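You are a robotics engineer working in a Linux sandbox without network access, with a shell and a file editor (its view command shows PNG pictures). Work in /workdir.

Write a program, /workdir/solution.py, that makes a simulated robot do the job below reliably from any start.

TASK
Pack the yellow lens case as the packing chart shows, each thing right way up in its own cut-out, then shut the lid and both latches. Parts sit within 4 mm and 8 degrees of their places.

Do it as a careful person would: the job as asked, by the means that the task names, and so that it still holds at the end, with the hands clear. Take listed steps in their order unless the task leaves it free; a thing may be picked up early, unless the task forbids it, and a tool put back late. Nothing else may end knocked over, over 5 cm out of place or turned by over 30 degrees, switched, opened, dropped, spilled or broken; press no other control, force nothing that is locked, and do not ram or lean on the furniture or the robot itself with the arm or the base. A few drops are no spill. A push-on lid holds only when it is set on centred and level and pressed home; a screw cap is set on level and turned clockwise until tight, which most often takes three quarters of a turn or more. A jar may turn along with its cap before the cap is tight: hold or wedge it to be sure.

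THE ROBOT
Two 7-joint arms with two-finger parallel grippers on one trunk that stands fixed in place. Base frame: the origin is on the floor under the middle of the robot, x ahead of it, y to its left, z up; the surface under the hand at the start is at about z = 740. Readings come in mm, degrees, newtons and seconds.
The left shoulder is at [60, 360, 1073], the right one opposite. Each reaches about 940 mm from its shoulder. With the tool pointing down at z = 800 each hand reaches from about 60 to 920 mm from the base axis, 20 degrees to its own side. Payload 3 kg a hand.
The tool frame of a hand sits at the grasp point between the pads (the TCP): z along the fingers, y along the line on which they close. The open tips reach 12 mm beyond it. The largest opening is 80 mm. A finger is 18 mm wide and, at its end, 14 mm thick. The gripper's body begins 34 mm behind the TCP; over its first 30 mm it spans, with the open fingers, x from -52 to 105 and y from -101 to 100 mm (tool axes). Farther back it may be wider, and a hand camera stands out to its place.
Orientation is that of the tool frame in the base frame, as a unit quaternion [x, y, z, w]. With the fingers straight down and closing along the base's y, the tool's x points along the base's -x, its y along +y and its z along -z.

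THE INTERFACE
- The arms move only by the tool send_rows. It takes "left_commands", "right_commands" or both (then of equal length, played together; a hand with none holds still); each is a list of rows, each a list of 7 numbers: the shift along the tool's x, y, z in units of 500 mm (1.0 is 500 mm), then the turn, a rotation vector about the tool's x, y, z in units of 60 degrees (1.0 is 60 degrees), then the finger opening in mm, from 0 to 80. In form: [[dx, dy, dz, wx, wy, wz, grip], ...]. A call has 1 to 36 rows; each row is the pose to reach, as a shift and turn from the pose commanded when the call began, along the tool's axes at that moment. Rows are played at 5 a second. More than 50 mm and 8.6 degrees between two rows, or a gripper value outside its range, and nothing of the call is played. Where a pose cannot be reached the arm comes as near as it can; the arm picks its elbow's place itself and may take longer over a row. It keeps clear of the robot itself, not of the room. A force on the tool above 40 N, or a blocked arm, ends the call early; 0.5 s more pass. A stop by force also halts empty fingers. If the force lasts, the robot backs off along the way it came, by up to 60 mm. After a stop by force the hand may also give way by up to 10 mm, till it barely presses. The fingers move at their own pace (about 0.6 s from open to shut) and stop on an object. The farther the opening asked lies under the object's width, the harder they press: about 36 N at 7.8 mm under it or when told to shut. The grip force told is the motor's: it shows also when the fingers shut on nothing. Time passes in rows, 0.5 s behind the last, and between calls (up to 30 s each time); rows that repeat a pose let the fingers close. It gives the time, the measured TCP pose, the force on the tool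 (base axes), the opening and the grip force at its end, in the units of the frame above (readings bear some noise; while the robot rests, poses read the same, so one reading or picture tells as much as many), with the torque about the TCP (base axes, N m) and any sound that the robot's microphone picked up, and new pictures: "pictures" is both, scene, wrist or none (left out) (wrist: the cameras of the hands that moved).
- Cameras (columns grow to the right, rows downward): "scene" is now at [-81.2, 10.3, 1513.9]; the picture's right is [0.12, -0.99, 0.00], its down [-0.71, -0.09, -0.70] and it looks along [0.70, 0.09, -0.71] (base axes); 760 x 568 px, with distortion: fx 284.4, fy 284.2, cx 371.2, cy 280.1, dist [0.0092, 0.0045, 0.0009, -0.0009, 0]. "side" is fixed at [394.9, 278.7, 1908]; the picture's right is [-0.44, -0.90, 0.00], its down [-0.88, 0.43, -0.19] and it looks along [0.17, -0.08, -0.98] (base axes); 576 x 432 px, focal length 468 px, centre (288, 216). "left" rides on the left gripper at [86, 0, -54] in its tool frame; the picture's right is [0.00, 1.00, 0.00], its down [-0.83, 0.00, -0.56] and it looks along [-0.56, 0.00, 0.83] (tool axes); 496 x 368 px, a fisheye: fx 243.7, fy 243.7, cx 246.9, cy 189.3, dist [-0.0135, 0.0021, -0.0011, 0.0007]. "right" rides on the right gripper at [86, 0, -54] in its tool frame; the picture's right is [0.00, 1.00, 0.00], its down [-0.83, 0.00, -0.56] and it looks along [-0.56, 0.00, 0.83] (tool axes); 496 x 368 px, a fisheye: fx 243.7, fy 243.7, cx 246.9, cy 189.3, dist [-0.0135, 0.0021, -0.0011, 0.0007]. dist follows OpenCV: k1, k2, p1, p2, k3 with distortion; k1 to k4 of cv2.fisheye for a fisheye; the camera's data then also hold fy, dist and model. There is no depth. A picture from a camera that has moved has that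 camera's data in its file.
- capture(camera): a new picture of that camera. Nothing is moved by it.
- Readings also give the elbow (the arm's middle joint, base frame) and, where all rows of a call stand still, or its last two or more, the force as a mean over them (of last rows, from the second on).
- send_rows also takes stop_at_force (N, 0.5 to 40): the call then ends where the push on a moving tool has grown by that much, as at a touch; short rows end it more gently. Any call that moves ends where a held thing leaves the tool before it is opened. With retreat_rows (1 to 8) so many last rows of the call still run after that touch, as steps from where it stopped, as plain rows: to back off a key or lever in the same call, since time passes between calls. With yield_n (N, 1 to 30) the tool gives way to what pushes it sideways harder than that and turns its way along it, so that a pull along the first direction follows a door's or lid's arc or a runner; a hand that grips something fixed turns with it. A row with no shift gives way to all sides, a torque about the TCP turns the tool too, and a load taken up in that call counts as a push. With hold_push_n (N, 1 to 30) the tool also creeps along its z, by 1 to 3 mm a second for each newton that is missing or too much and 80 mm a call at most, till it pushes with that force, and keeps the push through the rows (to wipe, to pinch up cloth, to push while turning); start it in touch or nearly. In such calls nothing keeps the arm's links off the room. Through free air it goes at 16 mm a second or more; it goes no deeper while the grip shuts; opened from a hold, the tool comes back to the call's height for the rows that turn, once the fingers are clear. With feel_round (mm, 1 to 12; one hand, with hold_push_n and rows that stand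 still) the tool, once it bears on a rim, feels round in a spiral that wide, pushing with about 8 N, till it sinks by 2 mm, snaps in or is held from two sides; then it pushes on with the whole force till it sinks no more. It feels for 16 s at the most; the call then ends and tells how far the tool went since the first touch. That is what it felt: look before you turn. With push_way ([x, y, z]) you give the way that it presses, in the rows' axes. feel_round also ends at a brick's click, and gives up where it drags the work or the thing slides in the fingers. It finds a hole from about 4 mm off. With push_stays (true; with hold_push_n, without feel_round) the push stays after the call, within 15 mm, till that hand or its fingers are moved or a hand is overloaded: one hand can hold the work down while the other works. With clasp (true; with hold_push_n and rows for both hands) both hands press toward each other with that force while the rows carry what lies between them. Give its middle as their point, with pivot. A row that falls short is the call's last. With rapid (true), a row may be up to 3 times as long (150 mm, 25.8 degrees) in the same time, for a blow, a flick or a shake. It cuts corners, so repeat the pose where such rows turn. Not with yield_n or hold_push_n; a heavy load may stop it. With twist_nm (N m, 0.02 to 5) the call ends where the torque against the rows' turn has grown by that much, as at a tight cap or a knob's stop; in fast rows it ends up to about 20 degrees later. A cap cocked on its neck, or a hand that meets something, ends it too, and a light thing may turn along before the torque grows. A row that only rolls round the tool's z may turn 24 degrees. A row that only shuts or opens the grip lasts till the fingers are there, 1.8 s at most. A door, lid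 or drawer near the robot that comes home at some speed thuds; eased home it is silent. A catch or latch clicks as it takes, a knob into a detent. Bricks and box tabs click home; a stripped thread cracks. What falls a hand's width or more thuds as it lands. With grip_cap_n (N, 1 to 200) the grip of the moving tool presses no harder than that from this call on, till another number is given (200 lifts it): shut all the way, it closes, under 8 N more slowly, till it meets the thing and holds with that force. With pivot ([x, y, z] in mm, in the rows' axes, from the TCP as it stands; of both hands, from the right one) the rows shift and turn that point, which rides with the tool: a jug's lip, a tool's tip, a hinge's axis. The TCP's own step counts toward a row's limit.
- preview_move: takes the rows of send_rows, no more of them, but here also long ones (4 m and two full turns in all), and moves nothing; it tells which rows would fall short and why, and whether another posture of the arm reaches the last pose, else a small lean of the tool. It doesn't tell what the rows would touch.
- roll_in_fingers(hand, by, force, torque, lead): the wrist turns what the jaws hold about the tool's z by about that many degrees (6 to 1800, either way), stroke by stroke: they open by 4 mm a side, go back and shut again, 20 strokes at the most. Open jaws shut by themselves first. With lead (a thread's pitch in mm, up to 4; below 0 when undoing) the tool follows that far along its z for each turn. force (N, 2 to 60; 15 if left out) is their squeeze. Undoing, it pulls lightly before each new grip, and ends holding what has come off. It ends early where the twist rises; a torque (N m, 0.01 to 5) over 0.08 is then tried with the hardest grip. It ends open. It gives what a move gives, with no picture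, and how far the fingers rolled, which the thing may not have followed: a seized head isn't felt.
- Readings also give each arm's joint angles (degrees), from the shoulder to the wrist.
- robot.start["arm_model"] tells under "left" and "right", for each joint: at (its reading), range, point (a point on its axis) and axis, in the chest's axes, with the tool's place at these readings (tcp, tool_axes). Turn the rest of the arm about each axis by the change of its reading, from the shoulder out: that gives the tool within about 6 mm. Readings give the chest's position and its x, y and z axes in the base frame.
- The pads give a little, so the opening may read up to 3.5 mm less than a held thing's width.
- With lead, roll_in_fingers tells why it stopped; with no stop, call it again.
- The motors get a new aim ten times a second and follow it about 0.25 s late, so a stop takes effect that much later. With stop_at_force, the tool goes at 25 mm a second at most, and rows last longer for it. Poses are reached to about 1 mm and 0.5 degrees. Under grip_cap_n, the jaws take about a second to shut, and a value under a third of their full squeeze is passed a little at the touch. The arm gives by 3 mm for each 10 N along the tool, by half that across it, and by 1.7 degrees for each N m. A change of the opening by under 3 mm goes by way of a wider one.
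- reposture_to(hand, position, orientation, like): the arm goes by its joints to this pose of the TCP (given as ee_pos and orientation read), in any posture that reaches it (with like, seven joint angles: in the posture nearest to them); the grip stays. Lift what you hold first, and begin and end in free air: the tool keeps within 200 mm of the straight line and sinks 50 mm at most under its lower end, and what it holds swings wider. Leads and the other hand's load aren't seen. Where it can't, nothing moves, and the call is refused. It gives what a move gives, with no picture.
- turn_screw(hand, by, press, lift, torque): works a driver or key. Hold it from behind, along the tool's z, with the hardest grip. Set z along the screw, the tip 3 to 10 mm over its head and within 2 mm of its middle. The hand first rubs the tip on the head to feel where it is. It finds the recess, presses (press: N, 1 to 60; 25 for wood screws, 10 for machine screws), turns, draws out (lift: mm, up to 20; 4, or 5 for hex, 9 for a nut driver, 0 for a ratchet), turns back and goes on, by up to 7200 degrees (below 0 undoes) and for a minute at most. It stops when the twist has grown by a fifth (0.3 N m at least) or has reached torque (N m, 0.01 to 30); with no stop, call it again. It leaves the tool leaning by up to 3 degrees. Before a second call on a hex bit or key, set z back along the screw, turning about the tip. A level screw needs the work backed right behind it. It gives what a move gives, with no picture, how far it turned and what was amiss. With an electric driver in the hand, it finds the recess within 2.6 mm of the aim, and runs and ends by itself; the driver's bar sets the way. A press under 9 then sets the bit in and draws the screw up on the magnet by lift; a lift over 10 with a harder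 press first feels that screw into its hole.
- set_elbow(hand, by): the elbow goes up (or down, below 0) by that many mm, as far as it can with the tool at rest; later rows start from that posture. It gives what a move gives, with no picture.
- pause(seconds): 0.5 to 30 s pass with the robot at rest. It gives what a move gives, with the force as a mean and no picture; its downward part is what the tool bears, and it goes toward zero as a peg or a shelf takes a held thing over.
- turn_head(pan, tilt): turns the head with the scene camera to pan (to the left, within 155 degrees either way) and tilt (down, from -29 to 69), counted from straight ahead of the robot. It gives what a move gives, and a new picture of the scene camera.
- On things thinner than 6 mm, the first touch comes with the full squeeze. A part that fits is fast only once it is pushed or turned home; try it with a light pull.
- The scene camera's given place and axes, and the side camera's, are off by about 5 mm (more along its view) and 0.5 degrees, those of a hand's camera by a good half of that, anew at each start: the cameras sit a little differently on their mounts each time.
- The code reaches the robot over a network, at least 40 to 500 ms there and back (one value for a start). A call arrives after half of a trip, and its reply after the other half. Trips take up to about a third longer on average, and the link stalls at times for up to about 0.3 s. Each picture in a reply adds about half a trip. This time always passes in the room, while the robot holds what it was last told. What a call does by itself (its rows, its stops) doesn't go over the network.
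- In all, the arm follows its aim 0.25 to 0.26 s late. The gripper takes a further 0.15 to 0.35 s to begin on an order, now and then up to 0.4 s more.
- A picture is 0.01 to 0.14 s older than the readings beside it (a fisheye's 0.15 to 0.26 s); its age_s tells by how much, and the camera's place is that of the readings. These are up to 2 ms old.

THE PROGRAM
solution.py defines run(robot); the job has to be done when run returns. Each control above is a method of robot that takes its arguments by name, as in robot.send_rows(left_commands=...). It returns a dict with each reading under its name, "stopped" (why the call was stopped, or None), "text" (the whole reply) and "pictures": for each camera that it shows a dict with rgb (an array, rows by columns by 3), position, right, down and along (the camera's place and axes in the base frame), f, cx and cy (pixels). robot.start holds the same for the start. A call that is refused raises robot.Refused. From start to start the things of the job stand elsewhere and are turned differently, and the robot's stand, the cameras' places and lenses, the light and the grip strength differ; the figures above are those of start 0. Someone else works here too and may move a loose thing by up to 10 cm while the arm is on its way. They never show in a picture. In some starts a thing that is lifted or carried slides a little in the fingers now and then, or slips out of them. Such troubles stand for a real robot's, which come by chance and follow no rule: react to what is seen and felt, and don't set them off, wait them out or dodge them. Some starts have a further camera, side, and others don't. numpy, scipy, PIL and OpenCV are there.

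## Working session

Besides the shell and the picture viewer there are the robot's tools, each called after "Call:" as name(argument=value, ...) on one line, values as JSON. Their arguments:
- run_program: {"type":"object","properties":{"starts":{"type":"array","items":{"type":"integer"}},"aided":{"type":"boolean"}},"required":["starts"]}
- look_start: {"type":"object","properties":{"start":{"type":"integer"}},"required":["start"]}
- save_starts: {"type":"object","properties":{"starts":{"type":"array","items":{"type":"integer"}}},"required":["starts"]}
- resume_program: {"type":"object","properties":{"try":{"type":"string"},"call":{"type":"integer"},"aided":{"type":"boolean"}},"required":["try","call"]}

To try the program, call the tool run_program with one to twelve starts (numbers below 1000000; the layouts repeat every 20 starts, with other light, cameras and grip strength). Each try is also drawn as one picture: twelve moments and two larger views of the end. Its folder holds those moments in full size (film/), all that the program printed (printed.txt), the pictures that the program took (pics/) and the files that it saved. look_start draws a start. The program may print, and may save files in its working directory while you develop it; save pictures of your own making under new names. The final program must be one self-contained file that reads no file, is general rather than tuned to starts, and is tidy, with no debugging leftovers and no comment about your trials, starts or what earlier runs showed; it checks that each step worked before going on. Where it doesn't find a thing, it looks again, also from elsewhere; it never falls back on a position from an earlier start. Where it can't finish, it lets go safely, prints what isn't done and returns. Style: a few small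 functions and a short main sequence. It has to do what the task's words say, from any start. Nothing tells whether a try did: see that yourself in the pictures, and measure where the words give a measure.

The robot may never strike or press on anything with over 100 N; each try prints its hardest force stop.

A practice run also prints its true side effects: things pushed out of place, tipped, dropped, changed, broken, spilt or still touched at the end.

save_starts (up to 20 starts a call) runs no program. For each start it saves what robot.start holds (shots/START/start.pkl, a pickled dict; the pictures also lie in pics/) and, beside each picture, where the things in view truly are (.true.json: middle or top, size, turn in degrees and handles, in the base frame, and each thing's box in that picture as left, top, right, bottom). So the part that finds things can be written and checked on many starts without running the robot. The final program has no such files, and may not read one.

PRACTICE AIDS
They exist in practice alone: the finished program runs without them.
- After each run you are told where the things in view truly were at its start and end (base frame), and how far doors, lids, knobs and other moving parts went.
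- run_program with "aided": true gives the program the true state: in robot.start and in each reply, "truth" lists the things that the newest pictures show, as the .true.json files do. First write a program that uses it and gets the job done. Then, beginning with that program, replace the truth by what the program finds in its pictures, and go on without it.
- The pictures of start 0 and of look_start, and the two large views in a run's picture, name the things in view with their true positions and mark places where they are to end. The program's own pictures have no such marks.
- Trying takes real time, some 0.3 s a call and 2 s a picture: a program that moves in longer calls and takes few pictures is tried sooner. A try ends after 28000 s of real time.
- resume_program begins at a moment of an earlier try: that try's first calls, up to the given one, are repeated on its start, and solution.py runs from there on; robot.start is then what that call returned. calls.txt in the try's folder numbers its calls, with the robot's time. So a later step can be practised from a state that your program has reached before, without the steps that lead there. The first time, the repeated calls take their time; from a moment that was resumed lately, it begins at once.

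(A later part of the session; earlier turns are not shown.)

Call:
run_program(starts=[131,132,133,134,135,136,137,138,139,142,144,149])

```text
start 131: the program ran to its end; ended at 865 s after 391 calls; force stops 0; side effects: none; picture: runs/026_start131/film.png
truly, at the start (base frame, mm): wide lens middle [539.0, -355.0, 770.0], turned -82.0 degrees; portrait lens middle [655.0, 237.0, 778.0], turned -26.0 degrees; fisheye lens middle [578.0, 238.0, 765.0], turned -162.0 degrees; air blower middle [643.0, -350.0, 783.0], turned 178.0 degrees; flash unit middle [434.0, -426.0, 777.0], turned 7.0 degrees; orange battery middle [528.0, -264.0, 767.0], turned 95.0 degrees; orange battery middle [772.0, 415.0, 767.0], turned 97.0 degrees; filter wallet middle [594.0, 398.0, 769.0], turned -53.0 degrees; card holder middle [436.0, -275.0, 763.0], turned 40.0 degrees; lens brush middle [474.0, 195.0, 751.0], turned -135.0 degrees; right lens case latch middle [431.0, -137.0, 776.0], turned to 70.0 degrees (shut 0.0, open 70.0); lens case lid middle [713.0, -52.0, 898.0], turned to 100.0 degrees (shut 0.0, open 100.0); yellow lens case middle [557.0, -52.0, 772.0], turned -90.0 degrees; left lens case latch middle [431.0, 33.0, 776.0], turned to 70.0 degrees (shut 0.0, open 70.0); packing chart middle [933.0, 221.0, 873.0], turned -91.0 degrees
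truly, at the end (base frame, mm): wide lens middle [606.0, 42.0, 800.0], turned -118.0 degrees; portrait lens middle [608.0, -34.0, 794.0], turned 6.0 degrees; air blower middle [607.0, -156.0, 793.0], turned -171.0 degrees; flash unit middle [521.0, 40.0, 795.0], turned 90.0 degrees; orange battery middle [540.0, -18.0, 799.0], turned 90.0 degrees; orange battery middle [541.0, -59.0, 799.0], turned 89.0 degrees; filter wallet middle [547.0, -130.0, 797.0], turned -91.0 degrees; card holder middle [498.0, -138.0, 801.0], turned 90.0 degrees; lens brush middle [491.0, -45.0, 801.0], turned 90.0 degrees; left lens case latch middle [455.0, 35.0, 800.0], turned to 0.0 degrees (shut 0.0, open 70.0); right lens case latch middle [454.0, -135.0, 800.0], turned to 0.0 degrees (shut 0.0, open 70.0)
truly, parts that move: right lens case latch turns from 0 (shut) to 70 (open) degrees: 70 at the start, 0 to 70 on the way, 0 at the end; lens case lid turns from 0 (shut) to 100 (open) degrees: 100 at the start, -0 to 100 on the way, -0 at the end; left lens case latch turns from 0 (shut) to 70 (open) degrees: 70 at the start, 0 to 70 on the way, 0 at the end
The case is packed, and its lid and both latches are shut.

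start 132: the program ran to its end; ended at 563 s after 316 calls; force stops 0; side effects: none; picture: runs/026_start132/film.png
truly, at the start (base frame, mm): wide lens middle [552.0, -169.0, 770.0], turned 163.0 degrees; portrait lens middle [583.0, 376.0, 778.0], turned -148.0 degrees; fisheye lens middle [364.0, 298.0, 765.0], turned 91.0 degrees; air blower middle [491.0, -301.0, 783.0], turned 164.0 degrees; flash unit middle [300.0, 76.0, 777.0], turned 55.0 degrees; orange battery middle [305.0, -26.0, 767.0], turned -17.0 degrees; orange battery middle [603.0, 506.0, 767.0], turned -69.0 degrees; filter wallet middle [332.0, 358.0, 769.0], turned -155.0 degrees; card holder middle [467.0, -99.0, 763.0], turned 0.0 degrees; lens brush middle [410.0, 465.0, 751.0], turned -149.0 degrees; lens case lid middle [613.0, 98.0, 898.0], turned to 100.0 degrees (shut 0.0, open 100.0); right lens case latch middle [331.0, 13.0, 776.0], turned to 70.0 degrees (shut 0.0, open 70.0); left lens case latch middle [331.0, 183.0, 776.0], turned to 70.0 degrees (shut 0.0, open 70.0); yellow lens case middle [457.0, 98.0, 772.0], turned -90.0 degrees; packing chart middle [755.0, 390.0, 873.0], turned -89.0 degrees
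truly, at the end (base frame, mm): wide lens middle [507.0, 192.0, 800.0], turned 142.0 degrees; portrait lens middle [507.0, 115.0, 794.0], turned -131.0 degrees; fisheye lens middle [507.0, 48.0, 801.0], turned 128.0 degrees; air blower middle [507.0, -7.0, 793.0], turned 173.0 degrees; flash unit middle [421.0, 189.0, 795.0], turned 90.0 degrees; orange battery middle [442.0, 89.0, 799.0], turned -90.0 degrees; orange battery middle [442.0, 131.0, 799.0], turned -90.0 degrees; filter wallet middle [448.0, 17.0, 797.0], turned 90.0 degrees; card holder middle [400.0, 11.0, 801.0], turned 90.0 degrees; lens brush middle [392.0, 103.0, 801.0], turned 90.0 degrees; packing chart middle [755.0, 390.0, 873.0], turned -89.0 degrees; right lens case latch middle [355.0, 13.0, 800.0], turned to 0.0 degrees (shut 0.0, open 70.0); left lens case latch middle [355.0, 183.0, 800.0], turned to 0.0 degrees (shut 0.0, open 70.0)
truly, parts that move: lens case lid turns from 0 (shut) to 100 (open) degrees: 100 at the start, -0 to 100 on the way, -0 at the end; right lens case latch turns from 0 (shut) to 70 (open) degrees: 70 at the start, 0 to 70 on the way, 0 at the end; left lens case latch turns from 0 (shut) to 70 (open) degrees: 70 at the start, 0 to 70 on the way, 0 at the end
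The case is packed, and its lid and both latches are shut.

start 133: the program ran to its end; ended at 931 s after 440 calls; force stops 0; side effects: none; picture: runs/026_start133/film.png
truly, at the start (base frame, mm): wide lens middle [775.0, -66.0, 770.0], turned -152.0 degrees; portrait lens middle [661.0, 425.0, 778.0], turned -4.0 degrees; fisheye lens middle [493.0, 261.0, 765.0], turned -38.0 degrees; air blower middle [490.0, -313.0, 783.0], turned -84.0 degrees; flash unit middle [598.0, -254.0, 777.0], turned -9.0 degrees; orange battery middle [578.0, -359.0, 767.0], turned -97.0 degrees; orange battery middle [534.0, 333.0, 767.0], turned -44.0 degrees; filter wallet middle [609.0, 350.0, 769.0], turned -30.0 degrees; card holder middle [741.0, -185.0, 763.0], turned 143.0 degrees; lens brush middle [426.0, 268.0, 751.0], turned 105.0 degrees; lens case lid middle [763.0, 48.0, 898.0], turned to 100.0 degrees (shut 0.0, open 100.0); left lens case latch middle [481.0, 133.0, 776.0], turned to 70.0 degrees (shut 0.0, open 70.0); yellow lens case middle [607.0, 48.0, 772.0], turned -90.0 degrees; packing chart middle [836.0, 321.0, 873.0], turned -91.0 degrees; right lens case latch middle [481.0, -37.0, 776.0], turned to 70.0 degrees (shut 0.0, open 70.0)
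truly, at the end (base frame, mm): portrait lens middle [656.0, 66.0, 794.0], turned 16.0 degrees; fisheye lens middle [656.0, -1.0, 801.0], turned -23.0 degrees; air blower middle [656.0, -58.0, 793.0], turned -78.0 degrees; flash unit middle [569.0, 139.0, 795.0], turned 90.0 degrees; orange battery middle [591.0, 40.0, 799.0], turned -90.0 degrees; orange battery middle [590.0, 81.0, 799.0], turned -90.0 degrees; filter wallet middle [597.0, -32.0, 797.0], turned -90.0 degrees; card holder middle [549.0, -38.0, 801.0], turned -90.0 degrees; lens brush middle [541.0, 53.0, 801.0], turned 90.0 degrees; left lens case latch middle [504.0, 133.0, 800.0], turned to 0.0 degrees (shut 0.0, open 70.0); right lens case latch middle [504.0, -37.0, 800.0], turned to 0.0 degrees (shut 0.0, open 70.0)
truly, parts that move: lens case lid turns from 0 (shut) to 100 (open) degrees: 100 at the start, -0 to 100 on the way, -0 at the end; left lens case latch turns from 0 (shut) to 70 (open) degrees: 70 at the start, 0 to 70 on the way, 0 at the end; right lens case latch turns from 0 (shut) to 70 (open) degrees: 70 at the start, -0 to 70 on the way, 0 at the end
The case is packed, and its lid and both latches are shut.

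start 134: the program ran to its end; ended at 598 s after 334 calls; force stops 0; side effects: none; picture: runs/026_start134/film.png
truly, at the start (base frame, mm): wide lens middle [614.0, -135.0, 770.0], turned -143.0 degrees; portrait lens middle [495.0, 363.0, 778.0], turned 2.0 degrees; fisheye lens middle [347.0, 315.0, 765.0], turned 94.0 degrees; air blower middle [429.0, -268.0, 783.0], turned -28.0 degrees; flash unit middle [519.0, -272.0, 777.0], turned 66.0 degrees; orange battery middle [455.0, -178.0, 767.0], turned 63.0 degrees; orange battery middle [557.0, 414.0, 767.0], turned 171.0 degrees; filter wallet middle [381.0, 457.0, 769.0], turned 171.0 degrees; card holder middle [379.0, -180.0, 763.0], turned 58.0 degrees; lens brush middle [301.0, 480.0, 751.0], turned 72.0 degrees; lens case lid middle [613.0, 48.0, 898.0], turned to 100.0 degrees (shut 0.0, open 100.0); left lens case latch middle [331.0, 133.0, 776.0], turned to 70.0 degrees (shut 0.0, open 70.0); yellow lens case middle [457.0, 48.0, 772.0], turned -90.0 degrees; right lens case latch middle [331.0, -37.0, 776.0], turned to 70.0 degrees (shut 0.0, open 70.0); packing chart middle [730.0, 390.0, 873.0], turned -85.0 degrees
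truly, at the end (base frame, mm): wide lens middle [507.0, 141.0, 800.0], turned 146.0 degrees; portrait lens middle [507.0, 65.0, 794.0], turned 14.0 degrees; fisheye lens middle [507.0, -1.0, 801.0], turned -35.0 degrees; air blower middle [506.0, -58.0, 793.0], turned -31.0 degrees; flash unit middle [421.0, 140.0, 795.0], turned 90.0 degrees; orange battery middle [441.0, 82.0, 799.0], turned 90.0 degrees; orange battery middle [441.0, 39.0, 799.0], turned -90.0 degrees; filter wallet middle [447.0, -32.0, 797.0], turned 90.0 degrees; card holder middle [399.0, -38.0, 801.0], turned 90.0 degrees; packing chart middle [730.0, 390.0, 873.0], turned -85.0 degrees; left lens case latch middle [355.0, 134.0, 800.0], turned to 0.0 degrees (shut 0.0, open 70.0); right lens case latch middle [354.0, -36.0, 800.0], turned to 0.0 degrees (shut 0.0, open 70.0)
truly, parts that move: lens case lid turns from 0 (shut) to 100 (open) degrees: 100 at the start, -0 to 100 on the way, -0 at the end; left lens case latch turns from 0 (shut) to 70 (open) degrees: 70 at the start, 0 to 70 on the way, 0 at the end; right lens case latch turns from 0 (shut) to 70 (open) degrees: 70 at the start, 0 to 70 on the way, 0 at the end
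The case is packed, and its lid and both latches are shut.

start 135: the program ran to its end; ended at 758 s after 361 calls; force stops 0; side effects: none; picture: runs/026_start135/film.png
truly, at the start (base frame, mm): wide lens middle [792.0, -199.0, 770.0], turned 85.0 degrees; portrait lens middle [667.0, 443.0, 778.0], turned -46.0 degrees; fisheye lens middle [501.0, 212.0, 765.0], turned 6.0 degrees; air blower middle [792.0, -375.0, 783.0], turned -94.0 degrees; flash unit middle [539.0, -304.0, 777.0], turned -98.0 degrees; orange battery middle [689.0, -232.0, 767.0], turned -27.0 degrees; orange battery middle [579.0, 140.0, 767.0], turned 52.0 degrees; filter wallet middle [775.0, 384.0, 769.0], turned 63.0 degrees; card holder middle [493.0, -236.0, 763.0], turned -7.0 degrees; lens brush middle [582.0, 289.0, 751.0], turned -27.0 degrees; right lens case latch middle [481.0, -137.0, 776.0], turned to 70.0 degrees (shut 0.0, open 70.0); left lens case latch middle [481.0, 33.0, 776.0], turned to 70.0 degrees (shut 0.0, open 70.0); lens case lid middle [763.0, -52.0, 898.0], turned to 100.0 degrees (shut 0.0, open 100.0); yellow lens case middle [607.0, -52.0, 772.0], turned -90.0 degrees
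truly, at the end (base frame, mm): wide lens middle [657.0, 43.0, 800.0], turned 161.0 degrees; portrait lens middle [657.0, -34.0, 794.0], turned -3.0 degrees; fisheye lens middle [658.0, -100.0, 801.0], turned 31.0 degrees; air blower middle [658.0, -156.0, 793.0], turned -82.0 degrees; flash unit middle [570.0, 39.0, 795.0], turned -90.0 degrees; orange battery middle [591.0, -18.0, 799.0], turned -90.0 degrees; orange battery middle [592.0, -61.0, 799.0], turned 90.0 degrees; filter wallet middle [598.0, -133.0, 797.0], turned -90.0 degrees; card holder middle [550.0, -139.0, 801.0], turned 90.0 degrees; lens brush middle [541.0, -47.0, 801.0], turned -89.0 degrees; left lens case latch middle [505.0, 33.0, 800.0], turned to 0.0 degrees (shut 0.0, open 70.0); right lens case latch middle [506.0, -137.0, 800.0], turned to 0.1 degrees (shut 0.0, open 70.0)
truly, parts that move: right lens case latch turns from 0 (shut) to 70 (open) degrees: 70 at the start, 0.1 to 70 on the way, 0.1 at the end; left lens case latch turns from 0 (shut) to 70 (open) degrees: 70 at the start, 0 to 70 on the way, 0 at the end; lens case lid turns from 0 (shut) to 100 (open) degrees: 100 at the start, 0 to 100 on the way, -0 at the end
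The case is packed, and its lid and both latches are shut.

start 136: the program ran to its end; ended at 1259 s after 583 calls; force stops 0; side effects: none; picture: runs/026_start136/film.png
truly, at the start (base frame, mm): wide lens middle [616.0, -156.0, 770.0], turned -31.0 degrees; portrait lens middle [558.0, 492.0, 778.0], turned -2.0 degrees; fisheye lens middle [612.0, 406.0, 765.0], turned -176.0 degrees; air blower middle [517.0, -272.0, 783.0], turned -92.0 degrees; flash unit middle [357.0, -131.0, 777.0], turned 35.0 degrees; orange battery middle [499.0, -350.0, 767.0], turned -142.0 degrees; orange battery middle [535.0, 296.0, 767.0], turned 20.0 degrees; filter wallet middle [600.0, 326.0, 769.0], turned 112.0 degrees; card holder middle [399.0, -209.0, 763.0], turned -139.0 degrees; lens brush middle [384.0, 318.0, 751.0], turned -103.0 degrees; lens case lid middle [663.0, 48.0, 898.0], turned to 100.0 degrees (shut 0.0, open 100.0); right lens case latch middle [381.0, -37.0, 776.0], turned to 70.0 degrees (shut 0.0, open 70.0); yellow lens case middle [507.0, 48.0, 772.0], turned -90.0 degrees; packing chart middle [846.0, 341.0, 873.0], turned -91.0 degrees; left lens case latch middle [381.0, 133.0, 776.0], turned to 70.0 degrees (shut 0.0, open 70.0)
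truly, at the end (base frame, mm): wide lens middle [556.0, 142.0, 800.0], turned -69.0 degrees; portrait lens middle [556.0, 67.0, 794.0], turned 9.0 degrees; fisheye lens middle [556.0, 1.0, 801.0], turned -111.0 degrees; air blower middle [555.0, -57.0, 793.0], turned -93.0 degrees; flash unit middle [472.0, 141.0, 795.0], turned 90.0 degrees; orange battery middle [491.0, 41.0, 799.0], turned -90.0 degrees; orange battery middle [492.0, 83.0, 799.0], turned 90.0 degrees; filter wallet middle [496.0, -30.0, 797.0], turned 90.0 degrees; lens brush middle [442.0, 56.0, 801.0], turned 90.0 degrees; left lens case latch middle [405.0, 134.0, 800.0], turned to 0.0 degrees (shut 0.0, open 70.0); right lens case latch middle [404.0, -36.0, 800.0], turned to 0.0 degrees (shut 0.0, open 70.0)
truly, parts that move: lens case lid turns from 0 (shut) to 100 (open) degrees: 100 at the start, -0 to 100 on the way, -0 at the end; right lens case latch turns from 0 (shut) to 70 (open) degrees: 70 at the start, 0 to 70 on the way, 0 at the end; left lens case latch turns from 0 (shut) to 70 (open) degrees: 70 at the start, -0 to 70 on the way, 0 at the end
The case is packed, and its lid and both latches are shut.

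start 137: the program ran to its end; ended at 799 s after 379 calls; force stops 0; side effects: none; picture: runs/026_start137/film.png
truly, at the start (base frame, mm): wide lens middle [445.0, -134.0, 770.0], turned 120.0 degrees; portrait lens middle [452.0, 384.0, 778.0], turned -61.0 degrees; fisheye lens middle [425.0, 287.0, 765.0], turned -100.0 degrees; air blower middle [406.0, -267.0, 783.0], turned -85.0 degrees; flash unit middle [347.0, -154.0, 777.0], turned 73.0 degrees; orange battery middle [524.0, -367.0, 767.0], turned 124.0 degrees; orange battery middle [629.0, 300.0, 767.0], turned -27.0 degrees; filter wallet middle [621.0, 218.0, 769.0], turned 88.0 degrees; card holder middle [292.0, -9.0, 763.0], turned -67.0 degrees; lens brush middle [361.0, 527.0, 751.0], turned -164.0 degrees; lens case lid middle [613.0, 98.0, 898.0], turned to 100.0 degrees (shut 0.0, open 100.0); left lens case latch middle [331.0, 183.0, 776.0], turned to 70.0 degrees (shut 0.0, open 70.0); yellow lens case middle [457.0, 98.0, 772.0], turned -90.0 degrees; right lens case latch middle [331.0, 13.0, 776.0], turned to 70.0 degrees (shut 0.0, open 70.0); packing chart middle [813.0, 384.0, 873.0], turned -94.0 degrees
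truly, at the end (base frame, mm): wide lens middle [506.0, 190.0, 800.0], turned 91.0 degrees; portrait lens middle [507.0, 113.0, 794.0], turned -42.0 degrees; fisheye lens middle [508.0, 47.0, 801.0], turned -44.0 degrees; air blower middle [507.0, -8.0, 793.0], turned 157.0 degrees; flash unit middle [421.0, 187.0, 795.0], turned 90.0 degrees; orange battery middle [441.0, 129.0, 799.0], turned 90.0 degrees; card holder middle [401.0, 9.0, 801.0], turned -90.0 degrees; lens brush middle [392.0, 101.0, 801.0], turned 91.0 degrees; right lens case latch middle [356.0, 11.0, 800.0], turned to 0.0 degrees (shut 0.0, open 70.0); left lens case latch middle [355.0, 181.0, 800.0], turned to 0.0 degrees (shut 0.0, open 70.0)
truly, parts that move: lens case lid turns from 0 (shut) to 100 (open) degrees: 100 at the start, -0 to 100 on the way, -0 at the end; left lens case latch turns from 0 (shut) to 70 (open) degrees: 70 at the start, -0 to 70 on the way, 0 at the end; right lens case latch turns from 0 (shut) to 70 (open) degrees: 70 at the start, 0 to 70 on the way, 0 at the end
The case is packed, and its lid and both latches are shut.

start 138: the program ran to its end; ended at 797 s after 455 calls; force stops 0; side effects: none; picture: runs/026_start138/film.png
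truly, at the start (base frame, mm): wide lens middle [758.0, -102.0, 770.0], turned 104.0 degrees; portrait lens middle [638.0, 490.0, 778.0], turned 109.0 degrees; fisheye lens middle [489.0, 364.0, 765.0], turned -145.0 degrees; air blower middle [621.0, -330.0, 783.0], turned -54.0 degrees; flash unit middle [678.0, -44.0, 777.0], turned -174.0 degrees; orange battery middle [417.0, -256.0, 767.0], turned 46.0 degrees; orange battery middle [508.0, 551.0, 767.0], turned 49.0 degrees; filter wallet middle [750.0, 314.0, 769.0], turned 141.0 degrees; card holder middle [461.0, -135.0, 763.0], turned 18.0 degrees; lens brush middle [496.0, 502.0, 751.0], turned 7.0 degrees; left lens case latch middle [431.0, 233.0, 776.0], turned to 70.0 degrees (shut 0.0, open 70.0); lens case lid middle [713.0, 148.0, 898.0], turned to 100.0 degrees (shut 0.0, open 100.0); yellow lens case middle [557.0, 148.0, 772.0], turned -90.0 degrees; right lens case latch middle [431.0, 63.0, 776.0], turned to 70.0 degrees (shut 0.0, open 70.0)
truly, at the end (base frame, mm): wide lens middle [607.0, 242.0, 800.0], turned 95.0 degrees; portrait lens middle [607.0, 166.0, 794.0], turned 119.0 degrees; fisheye lens middle [607.0, 99.0, 801.0], turned -111.0 degrees; air blower middle [607.0, 43.0, 793.0], turned -51.0 degrees; flash unit middle [521.0, 239.0, 795.0], turned -90.0 degrees; orange battery middle [542.0, 140.0, 799.0], turned 90.0 degrees; orange battery middle [542.0, 181.0, 799.0], turned 90.0 degrees; filter wallet middle [547.0, 68.0, 797.0], turned -90.0 degrees; card holder middle [500.0, 61.0, 801.0], turned 90.0 degrees; lens brush middle [492.0, 154.0, 801.0], turned -90.0 degrees; right lens case latch middle [455.0, 63.0, 800.0], turned to 0.0 degrees (shut 0.0, open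 70.0); left lens case latch middle [455.0, 233.0, 800.0], turned to 0.0 degrees (shut 0.0, open 70.0)
truly, parts that move: left lens case latch turns from 0 (shut) to 70 (open) degrees: 70 at the start, 0 to 70 on the way, 0 at the end; lens case lid turns from 0 (shut) to 100 (open) degrees: 100 at the start, 0 to 100 on the way, -0 at the end; right lens case latch turns from 0 (shut) to 70 (open) degrees: 70 at the start, 0 to 70 on the way, 0 at the end
The case is packed, and its lid and both latches are shut.

start 139: the program ran to its end; ended at 1086 s after 499 calls; force stops 0; side effects: none; picture: runs/026_start139/film.png
truly, at the start (base frame, mm): wide lens middle [630.0, -196.0, 770.0], turned -140.0 degrees; portrait lens middle [719.0, 540.0, 778.0], turned 18.0 degrees; fisheye lens middle [619.0, 270.0, 765.0], turned 23.0 degrees; air blower middle [686.0, -427.0, 783.0], turned -17.0 degrees; flash unit middle [462.0, 49.0, 777.0], turned 106.0 degrees; orange battery middle [552.0, -193.0, 767.0], turned -9.0 degrees; orange battery middle [435.0, 263.0, 767.0], turned -91.0 degrees; filter wallet middle [540.0, 488.0, 769.0], turned -65.0 degrees; card holder middle [774.0, -95.0, 763.0], turned 52.0 degrees; lens brush middle [772.0, 149.0, 751.0], turned -30.0 degrees; left lens case latch middle [481.0, 133.0, 776.0], turned to 70.0 degrees (shut 0.0, open 70.0); right lens case latch middle [481.0, -37.0, 776.0], turned to 70.0 degrees (shut 0.0, open 70.0); lens case lid middle [763.0, 48.0, 898.0], turned to 100.0 degrees (shut 0.0, open 100.0); yellow lens case middle [607.0, 48.0, 772.0], turned -90.0 degrees; packing chart middle [959.0, 335.0, 873.0], turned -87.0 degrees
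truly, at the end (base frame, mm): wide lens middle [655.0, 140.0, 800.0], turned -159.0 degrees; fisheye lens middle [657.0, -1.0, 801.0], turned 39.0 degrees; flash unit middle [570.0, 138.0, 795.0], turned 91.0 degrees; orange battery middle [591.0, 39.0, 799.0], turned -90.0 degrees; orange battery middle [591.0, 80.0, 799.0], turned -90.0 degrees; filter wallet middle [597.0, -33.0, 797.0], turned -90.0 degrees; card holder middle [550.0, -40.0, 801.0], turned 90.0 degrees; right lens case latch middle [504.0, -39.0, 800.0], turned to 0.1 degrees (shut 0.0, open 70.0); left lens case latch middle [503.0, 131.0, 800.0], turned to 0.0 degrees (shut 0.0, open 70.0)
truly, parts that move: left lens case latch turns from 0 (shut) to 70 (open) degrees: 70 at the start, 0 to 70 on the way, 0 at the end; right lens case latch turns from 0 (shut) to 70 (open) degrees: 70 at the start, 0.1 to 70 on the way, 0.1 at the end; lens case lid turns from 0 (shut) to 100 (open) degrees: 100 at the start, -0 to 100 on the way, -0 at the end
The case is packed, and its lid and both latches are shut.

start 142: the program ran to its end; ended at 625 s after 337 calls; force stops 0; side effects: none; picture: runs/026_start142/film.png
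truly, at the start (base frame, mm): wide lens middle [748.0, -164.0, 770.0], turned 132.0 degrees; portrait lens middle [558.0, 338.0, 778.0], turned -106.0 degrees; fisheye lens middle [446.0, 218.0, 765.0], turned -3.0 degrees; air blower middle [430.0, -546.0, 783.0], turned 173.0 degrees; flash unit middle [358.0, -191.0, 777.0], turned -12.0 degrees; orange battery middle [519.0, -503.0, 767.0], turned -137.0 degrees; orange battery middle [354.0, 130.0, 767.0], turned -102.0 degrees; filter wallet middle [489.0, 417.0, 769.0], turned 5.0 degrees; card holder middle [453.0, -264.0, 763.0], turned -20.0 degrees; lens brush middle [455.0, 333.0, 751.0], turned 173.0 degrees; lens case lid middle [663.0, -52.0, 898.0], turned to 100.0 degrees (shut 0.0, open 100.0); packing chart middle [814.0, 220.0, 873.0], turned -93.0 degrees; right lens case latch middle [381.0, -137.0, 776.0], turned to 70.0 degrees (shut 0.0, open 70.0); yellow lens case middle [507.0, -52.0, 772.0], turned -90.0 degrees; left lens case latch middle [381.0, 33.0, 776.0], turned to 70.0 degrees (shut 0.0, open 70.0)
truly, at the end (base frame, mm): portrait lens middle [556.0, -35.0, 794.0], turned -90.0 degrees; fisheye lens middle [555.0, -101.0, 801.0], turned 19.0 degrees; air blower middle [554.0, -158.0, 793.0], turned -156.0 degrees; flash unit middle [470.0, 41.0, 795.0], turned 89.0 degrees; orange battery middle [489.0, -60.0, 799.0], turned -91.0 degrees; orange battery middle [490.0, -18.0, 799.0], turned -90.0 degrees; filter wallet middle [494.0, -132.0, 797.0], turned -91.0 degrees; card holder middle [447.0, -137.0, 801.0], turned 89.0 degrees; lens brush middle [440.0, -45.0, 801.0], turned 90.0 degrees; left lens case latch middle [404.0, 35.0, 800.0], turned to 0.0 degrees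 (shut 0.0, open 70.0); right lens case latch middle [402.0, -135.0, 800.0], turned to 0.2 degrees (shut 0.0, open 70.0)
truly, parts that move: lens case lid turns from 0 (shut) to 100 (open) degrees: 100 at the start, -0 to 100 on the way, -0 at the end; right lens case latch turns from 0 (shut) to 70 (open) degrees: 70 at the start, 0.2 to 70 on the way, 0.2 at the end; left lens case latch turns from 0 (shut) to 70 (open) degrees: 70 at the start, 0 to 70 on the way, 0 at the end
The case is packed, and its lid and both latches are shut.

start 144: the program ran to its end; ended at 688 s after 333 calls; force stops 0; side effects: none; picture: runs/026_start144/film.png
truly, at the start (base frame, mm): wide lens middle [562.0, -255.0, 770.0], turned -73.0 degrees; portrait lens middle [646.0, 423.0, 778.0], turned -75.0 degrees; fisheye lens middle [429.0, 208.0, 765.0], turned 38.0 degrees; air blower middle [792.0, -311.0, 783.0], turned -37.0 degrees; flash unit middle [414.0, -525.0, 777.0], turned 62.0 degrees; orange battery middle [335.0, -287.0, 767.0], turned -180.0 degrees; orange battery middle [604.0, 195.0, 767.0], turned 6.0 degrees; filter wallet middle [654.0, 307.0, 769.0], turned 173.0 degrees; card holder middle [424.0, -287.0, 763.0], turned -16.0 degrees; lens brush middle [515.0, 262.0, 751.0], turned -61.0 degrees; lens case lid middle [663.0, -52.0, 898.0], turned to 100.0 degrees (shut 0.0, open 100.0); packing chart middle [832.0, 229.0, 873.0], turned -90.0 degrees; yellow lens case middle [507.0, -52.0, 772.0], turned -90.0 degrees; right lens case latch middle [381.0, -137.0, 776.0], turned to 70.0 degrees (shut 0.0, open 70.0); left lens case latch middle [381.0, 33.0, 776.0], turned to 70.0 degrees (shut 0.0, open 70.0)
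truly, at the end (base frame, mm): wide lens middle [556.0, 41.0, 800.0], turned -97.0 degrees; portrait lens middle [557.0, -35.0, 794.0], turned -56.0 degrees; fisheye lens middle [556.0, -101.0, 801.0], turned 68.0 degrees; air blower middle [557.0, -158.0, 793.0], turned -96.0 degrees; flash unit middle [470.0, 39.0, 795.0], turned 90.0 degrees; orange battery middle [492.0, -61.0, 799.0], turned 90.0 degrees; orange battery middle [492.0, -19.0, 799.0], turned 90.0 degrees; card holder middle [449.0, -139.0, 801.0], turned 90.0 degrees; lens brush middle [441.0, -47.0, 801.0], turned -90.0 degrees; right lens case latch middle [404.0, -137.0, 800.0], turned to 0.0 degrees (shut 0.0, open 70.0); left lens case latch middle [405.0, 33.0, 800.0], turned to 0.0 degrees (shut 0.0, open 70.0)
truly, parts that move: lens case lid turns from 0 (shut) to 100 (open) degrees: 100 at the start, 0 to 100 on the way, -0 at the end; right lens case latch turns from 0 (shut) to 70 (open) degrees: 70 at the start, -0 to 70 on the way, 0 at the end; left lens case latch turns from 0 (shut) to 70 (open) degrees: 70 at the start, 0 to 70 on the way, 0 at the end
The case is packed, and its lid and both latches are shut.

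start 149: the program ran to its end; ended at 637 s after 342 calls; force stops 0; side effects: none; picture: runs/026_start149/film.png
truly, at the start (base frame, mm): wide lens middle [700.0, -287.0, 770.0], turned 175.0 degrees; portrait lens middle [727.0, 426.0, 778.0], turned 109.0 degrees; fisheye lens middle [755.0, 252.0, 765.0], turned -126.0 degrees; air blower middle [794.0, -394.0, 783.0], turned 80.0 degrees; flash unit middle [609.0, -346.0, 777.0], turned -168.0 degrees; orange battery middle [599.0, -260.0, 767.0], turned 80.0 degrees; orange battery middle [587.0, 339.0, 767.0], turned 147.0 degrees; filter wallet middle [648.0, 471.0, 769.0], turned 95.0 degrees; card holder middle [538.0, -239.0, 763.0], turned 73.0 degrees; lens brush middle [599.0, 287.0, 751.0], turned 6.0 degrees; lens case lid middle [813.0, 48.0, 898.0], turned to 100.0 degrees (shut 0.0, open 100.0); left lens case latch middle [531.0, 133.0, 776.0], turned to 70.0 degrees (shut 0.0, open 70.0); right lens case latch middle [531.0, -37.0, 776.0], turned to 70.0 degrees (shut 0.0, open 70.0); yellow lens case middle [657.0, 48.0, 772.0], turned -90.0 degrees
truly, at the end (base frame, mm): wide lens middle [706.0, 142.0, 800.0], turned -178.0 degrees; portrait lens middle [707.0, 66.0, 794.0], turned 119.0 degrees; fisheye lens middle [707.0, -1.0, 801.0], turned -107.0 degrees; air blower middle [707.0, -58.0, 793.0], turned 96.0 degrees; flash unit middle [620.0, 139.0, 795.0], turned -90.0 degrees; orange battery middle [641.0, 40.0, 799.0], turned 90.0 degrees; orange battery middle [642.0, 81.0, 799.0], turned 90.0 degrees; filter wallet middle [647.0, -32.0, 797.0], turned 90.0 degrees; card holder middle [599.0, -38.0, 801.0], turned 90.0 degrees; lens brush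 middle [592.0, 54.0, 801.0], turned -90.0 degrees
truly, parts that move: lens case lid turns from 0 (shut) to 100 (open) degrees: 100 at the start, -0 to 100 on the way, -0 at the end; left lens case latch turns from 0 (shut) to 70 (open) degrees: 70 at the start, -0 to 70 on the way, 0 at the end; right lens case latch turns from 0 (shut) to 70 (open) degrees: 70 at the start, -0 to 70 on the way, 0 at the end
The case is packed, and its lid and both latches are shut.
```

```bash
cd /workdir && grep -E "STOP|PRINT|thud" runs/026_*/notes.txt | cut -c1-220 | head -60; ls runs | tail -15; cat dev/build.py
```

```text
runs/026_start131/notes.txt:#118 259s PRINT Setback: the wide lens is not where it was.
runs/026_start131/notes.txt:#279 625s STOP stopped in row 2 (left hand): the held thing left the tool; the commanded pose is now the measured one
runs/026_start131/notes.txt:#279 625s PRINT Setback: the left arm stopped: stopped in row 2 (left hand): the held thing left the tool; the commanded pose is now the measured one.
runs/026_start131/notes.txt:#391 864s PRINT The case is packed, and its lid and both latches are shut.
runs/026_start132/notes.txt:#316 563s PRINT The case is packed, and its lid and both latches are shut.
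runs/026_start133/notes.txt:#263 559s PRINT Setback: the wide lens is not where it was.
runs/026_start133/notes.txt:#440 931s PRINT The case is packed, and its lid and both latches are shut.
runs/026_start134/notes.txt:#334 598s PRINT The case is packed, and its lid and both latches are shut.
runs/026_start135/notes.txt:#361 758s PRINT The case is packed, and its lid and both latches are shut.
runs/026_start136/notes.txt:#77 173s STOP stopped in row 7 (left hand): the held thing left the tool; the commanded pose is now the measured one
runs/026_start136/notes.txt:#77 173s PRINT Setback: the left arm stopped: stopped in row 7 (left hand): the held thing left the tool; the commanded pose is now the measured one.
runs/026_start136/notes.txt:#121 286s heard: thud
runs/026_start136/notes.txt:#121 286s STOP stopped (left hand): the held thing left the tool; the commanded pose is now the measured one
runs/026_start136/notes.txt:#121 286s PRINT Setback: the left arm stopped: stopped (left hand): the held thing left the tool; the commanded pose is now the measured one.
runs/026_start136/notes.txt:#176 432s STOP stopped in row 7 (left hand): the held thing left the tool; the commanded pose is now the measured one
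runs/026_start136/notes.txt:#176 432s PRINT Setback: the left arm stopped: stopped in row 7 (left hand): the held thing left the tool; the commanded pose is now the measured one.
runs/026_start136/notes.txt:#437 961s STOP stopped (left hand): the held thing left the tool; the commanded pose is now the measured one
runs/026_start136/notes.txt:#437 961s PRINT Setback: the left arm stopped: stopped (left hand): the held thing left the tool; the commanded pose is now the measured one.
runs/026_start136/notes.txt:#583 1259s PRINT The case is packed, and its lid and both latches are shut.
runs/026_start137/notes.txt:#379 799s PRINT The case is packed, and its lid and both latches are shut.
runs/026_start138/notes.txt:#122 235s PRINT Setback: the wide lens is not where it was.
runs/026_start138/notes.txt:#455 797s PRINT The case is packed, and its lid and both latches are shut.
runs/026_start139/notes.txt:#77 179s PRINT Setback: the fisheye lens is not where it was.
runs/026_start139/notes.txt:#499 1086s PRINT The case is packed, and its lid and both latches are shut.
runs/026_start142/notes.txt:#337 624s PRINT The case is packed, and its lid and both latches are shut.
runs/026_start144/notes.txt:#333 688s PRINT The case is packed, and its lid and both latches are shut.
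runs/026_start149/notes.txt:#342 637s PRINT The case is packed, and its lid and both latches are shut.
023_start129
024_start92
025_start92
026_start131
026_start132
026_start133
026_start134
026_start135
026_start136
026_start137
026_start138
026_start139
026_start142
026_start144
026_start149
"""build.py dev|final [extra.py]: writes /workdir/solution.py"""
import glob,re,sys
src=''.join(open(f).read() for f in sorted(glob.glob('/workdir/src/[0-9]_*.py')))
if sys.argv[1]=='dev':
    src+=''.join(open(f).read() for f in sys.argv[2:])+open('/workdir/dev/harness.py').read()
else:
    src=re.sub(r'(?m)^ *note\(.*\n','',src)
open('/workdir/solution.py','w').write(src)
compile(src,'solution.py','exec'); print(src.count('\n'),'lines')
```

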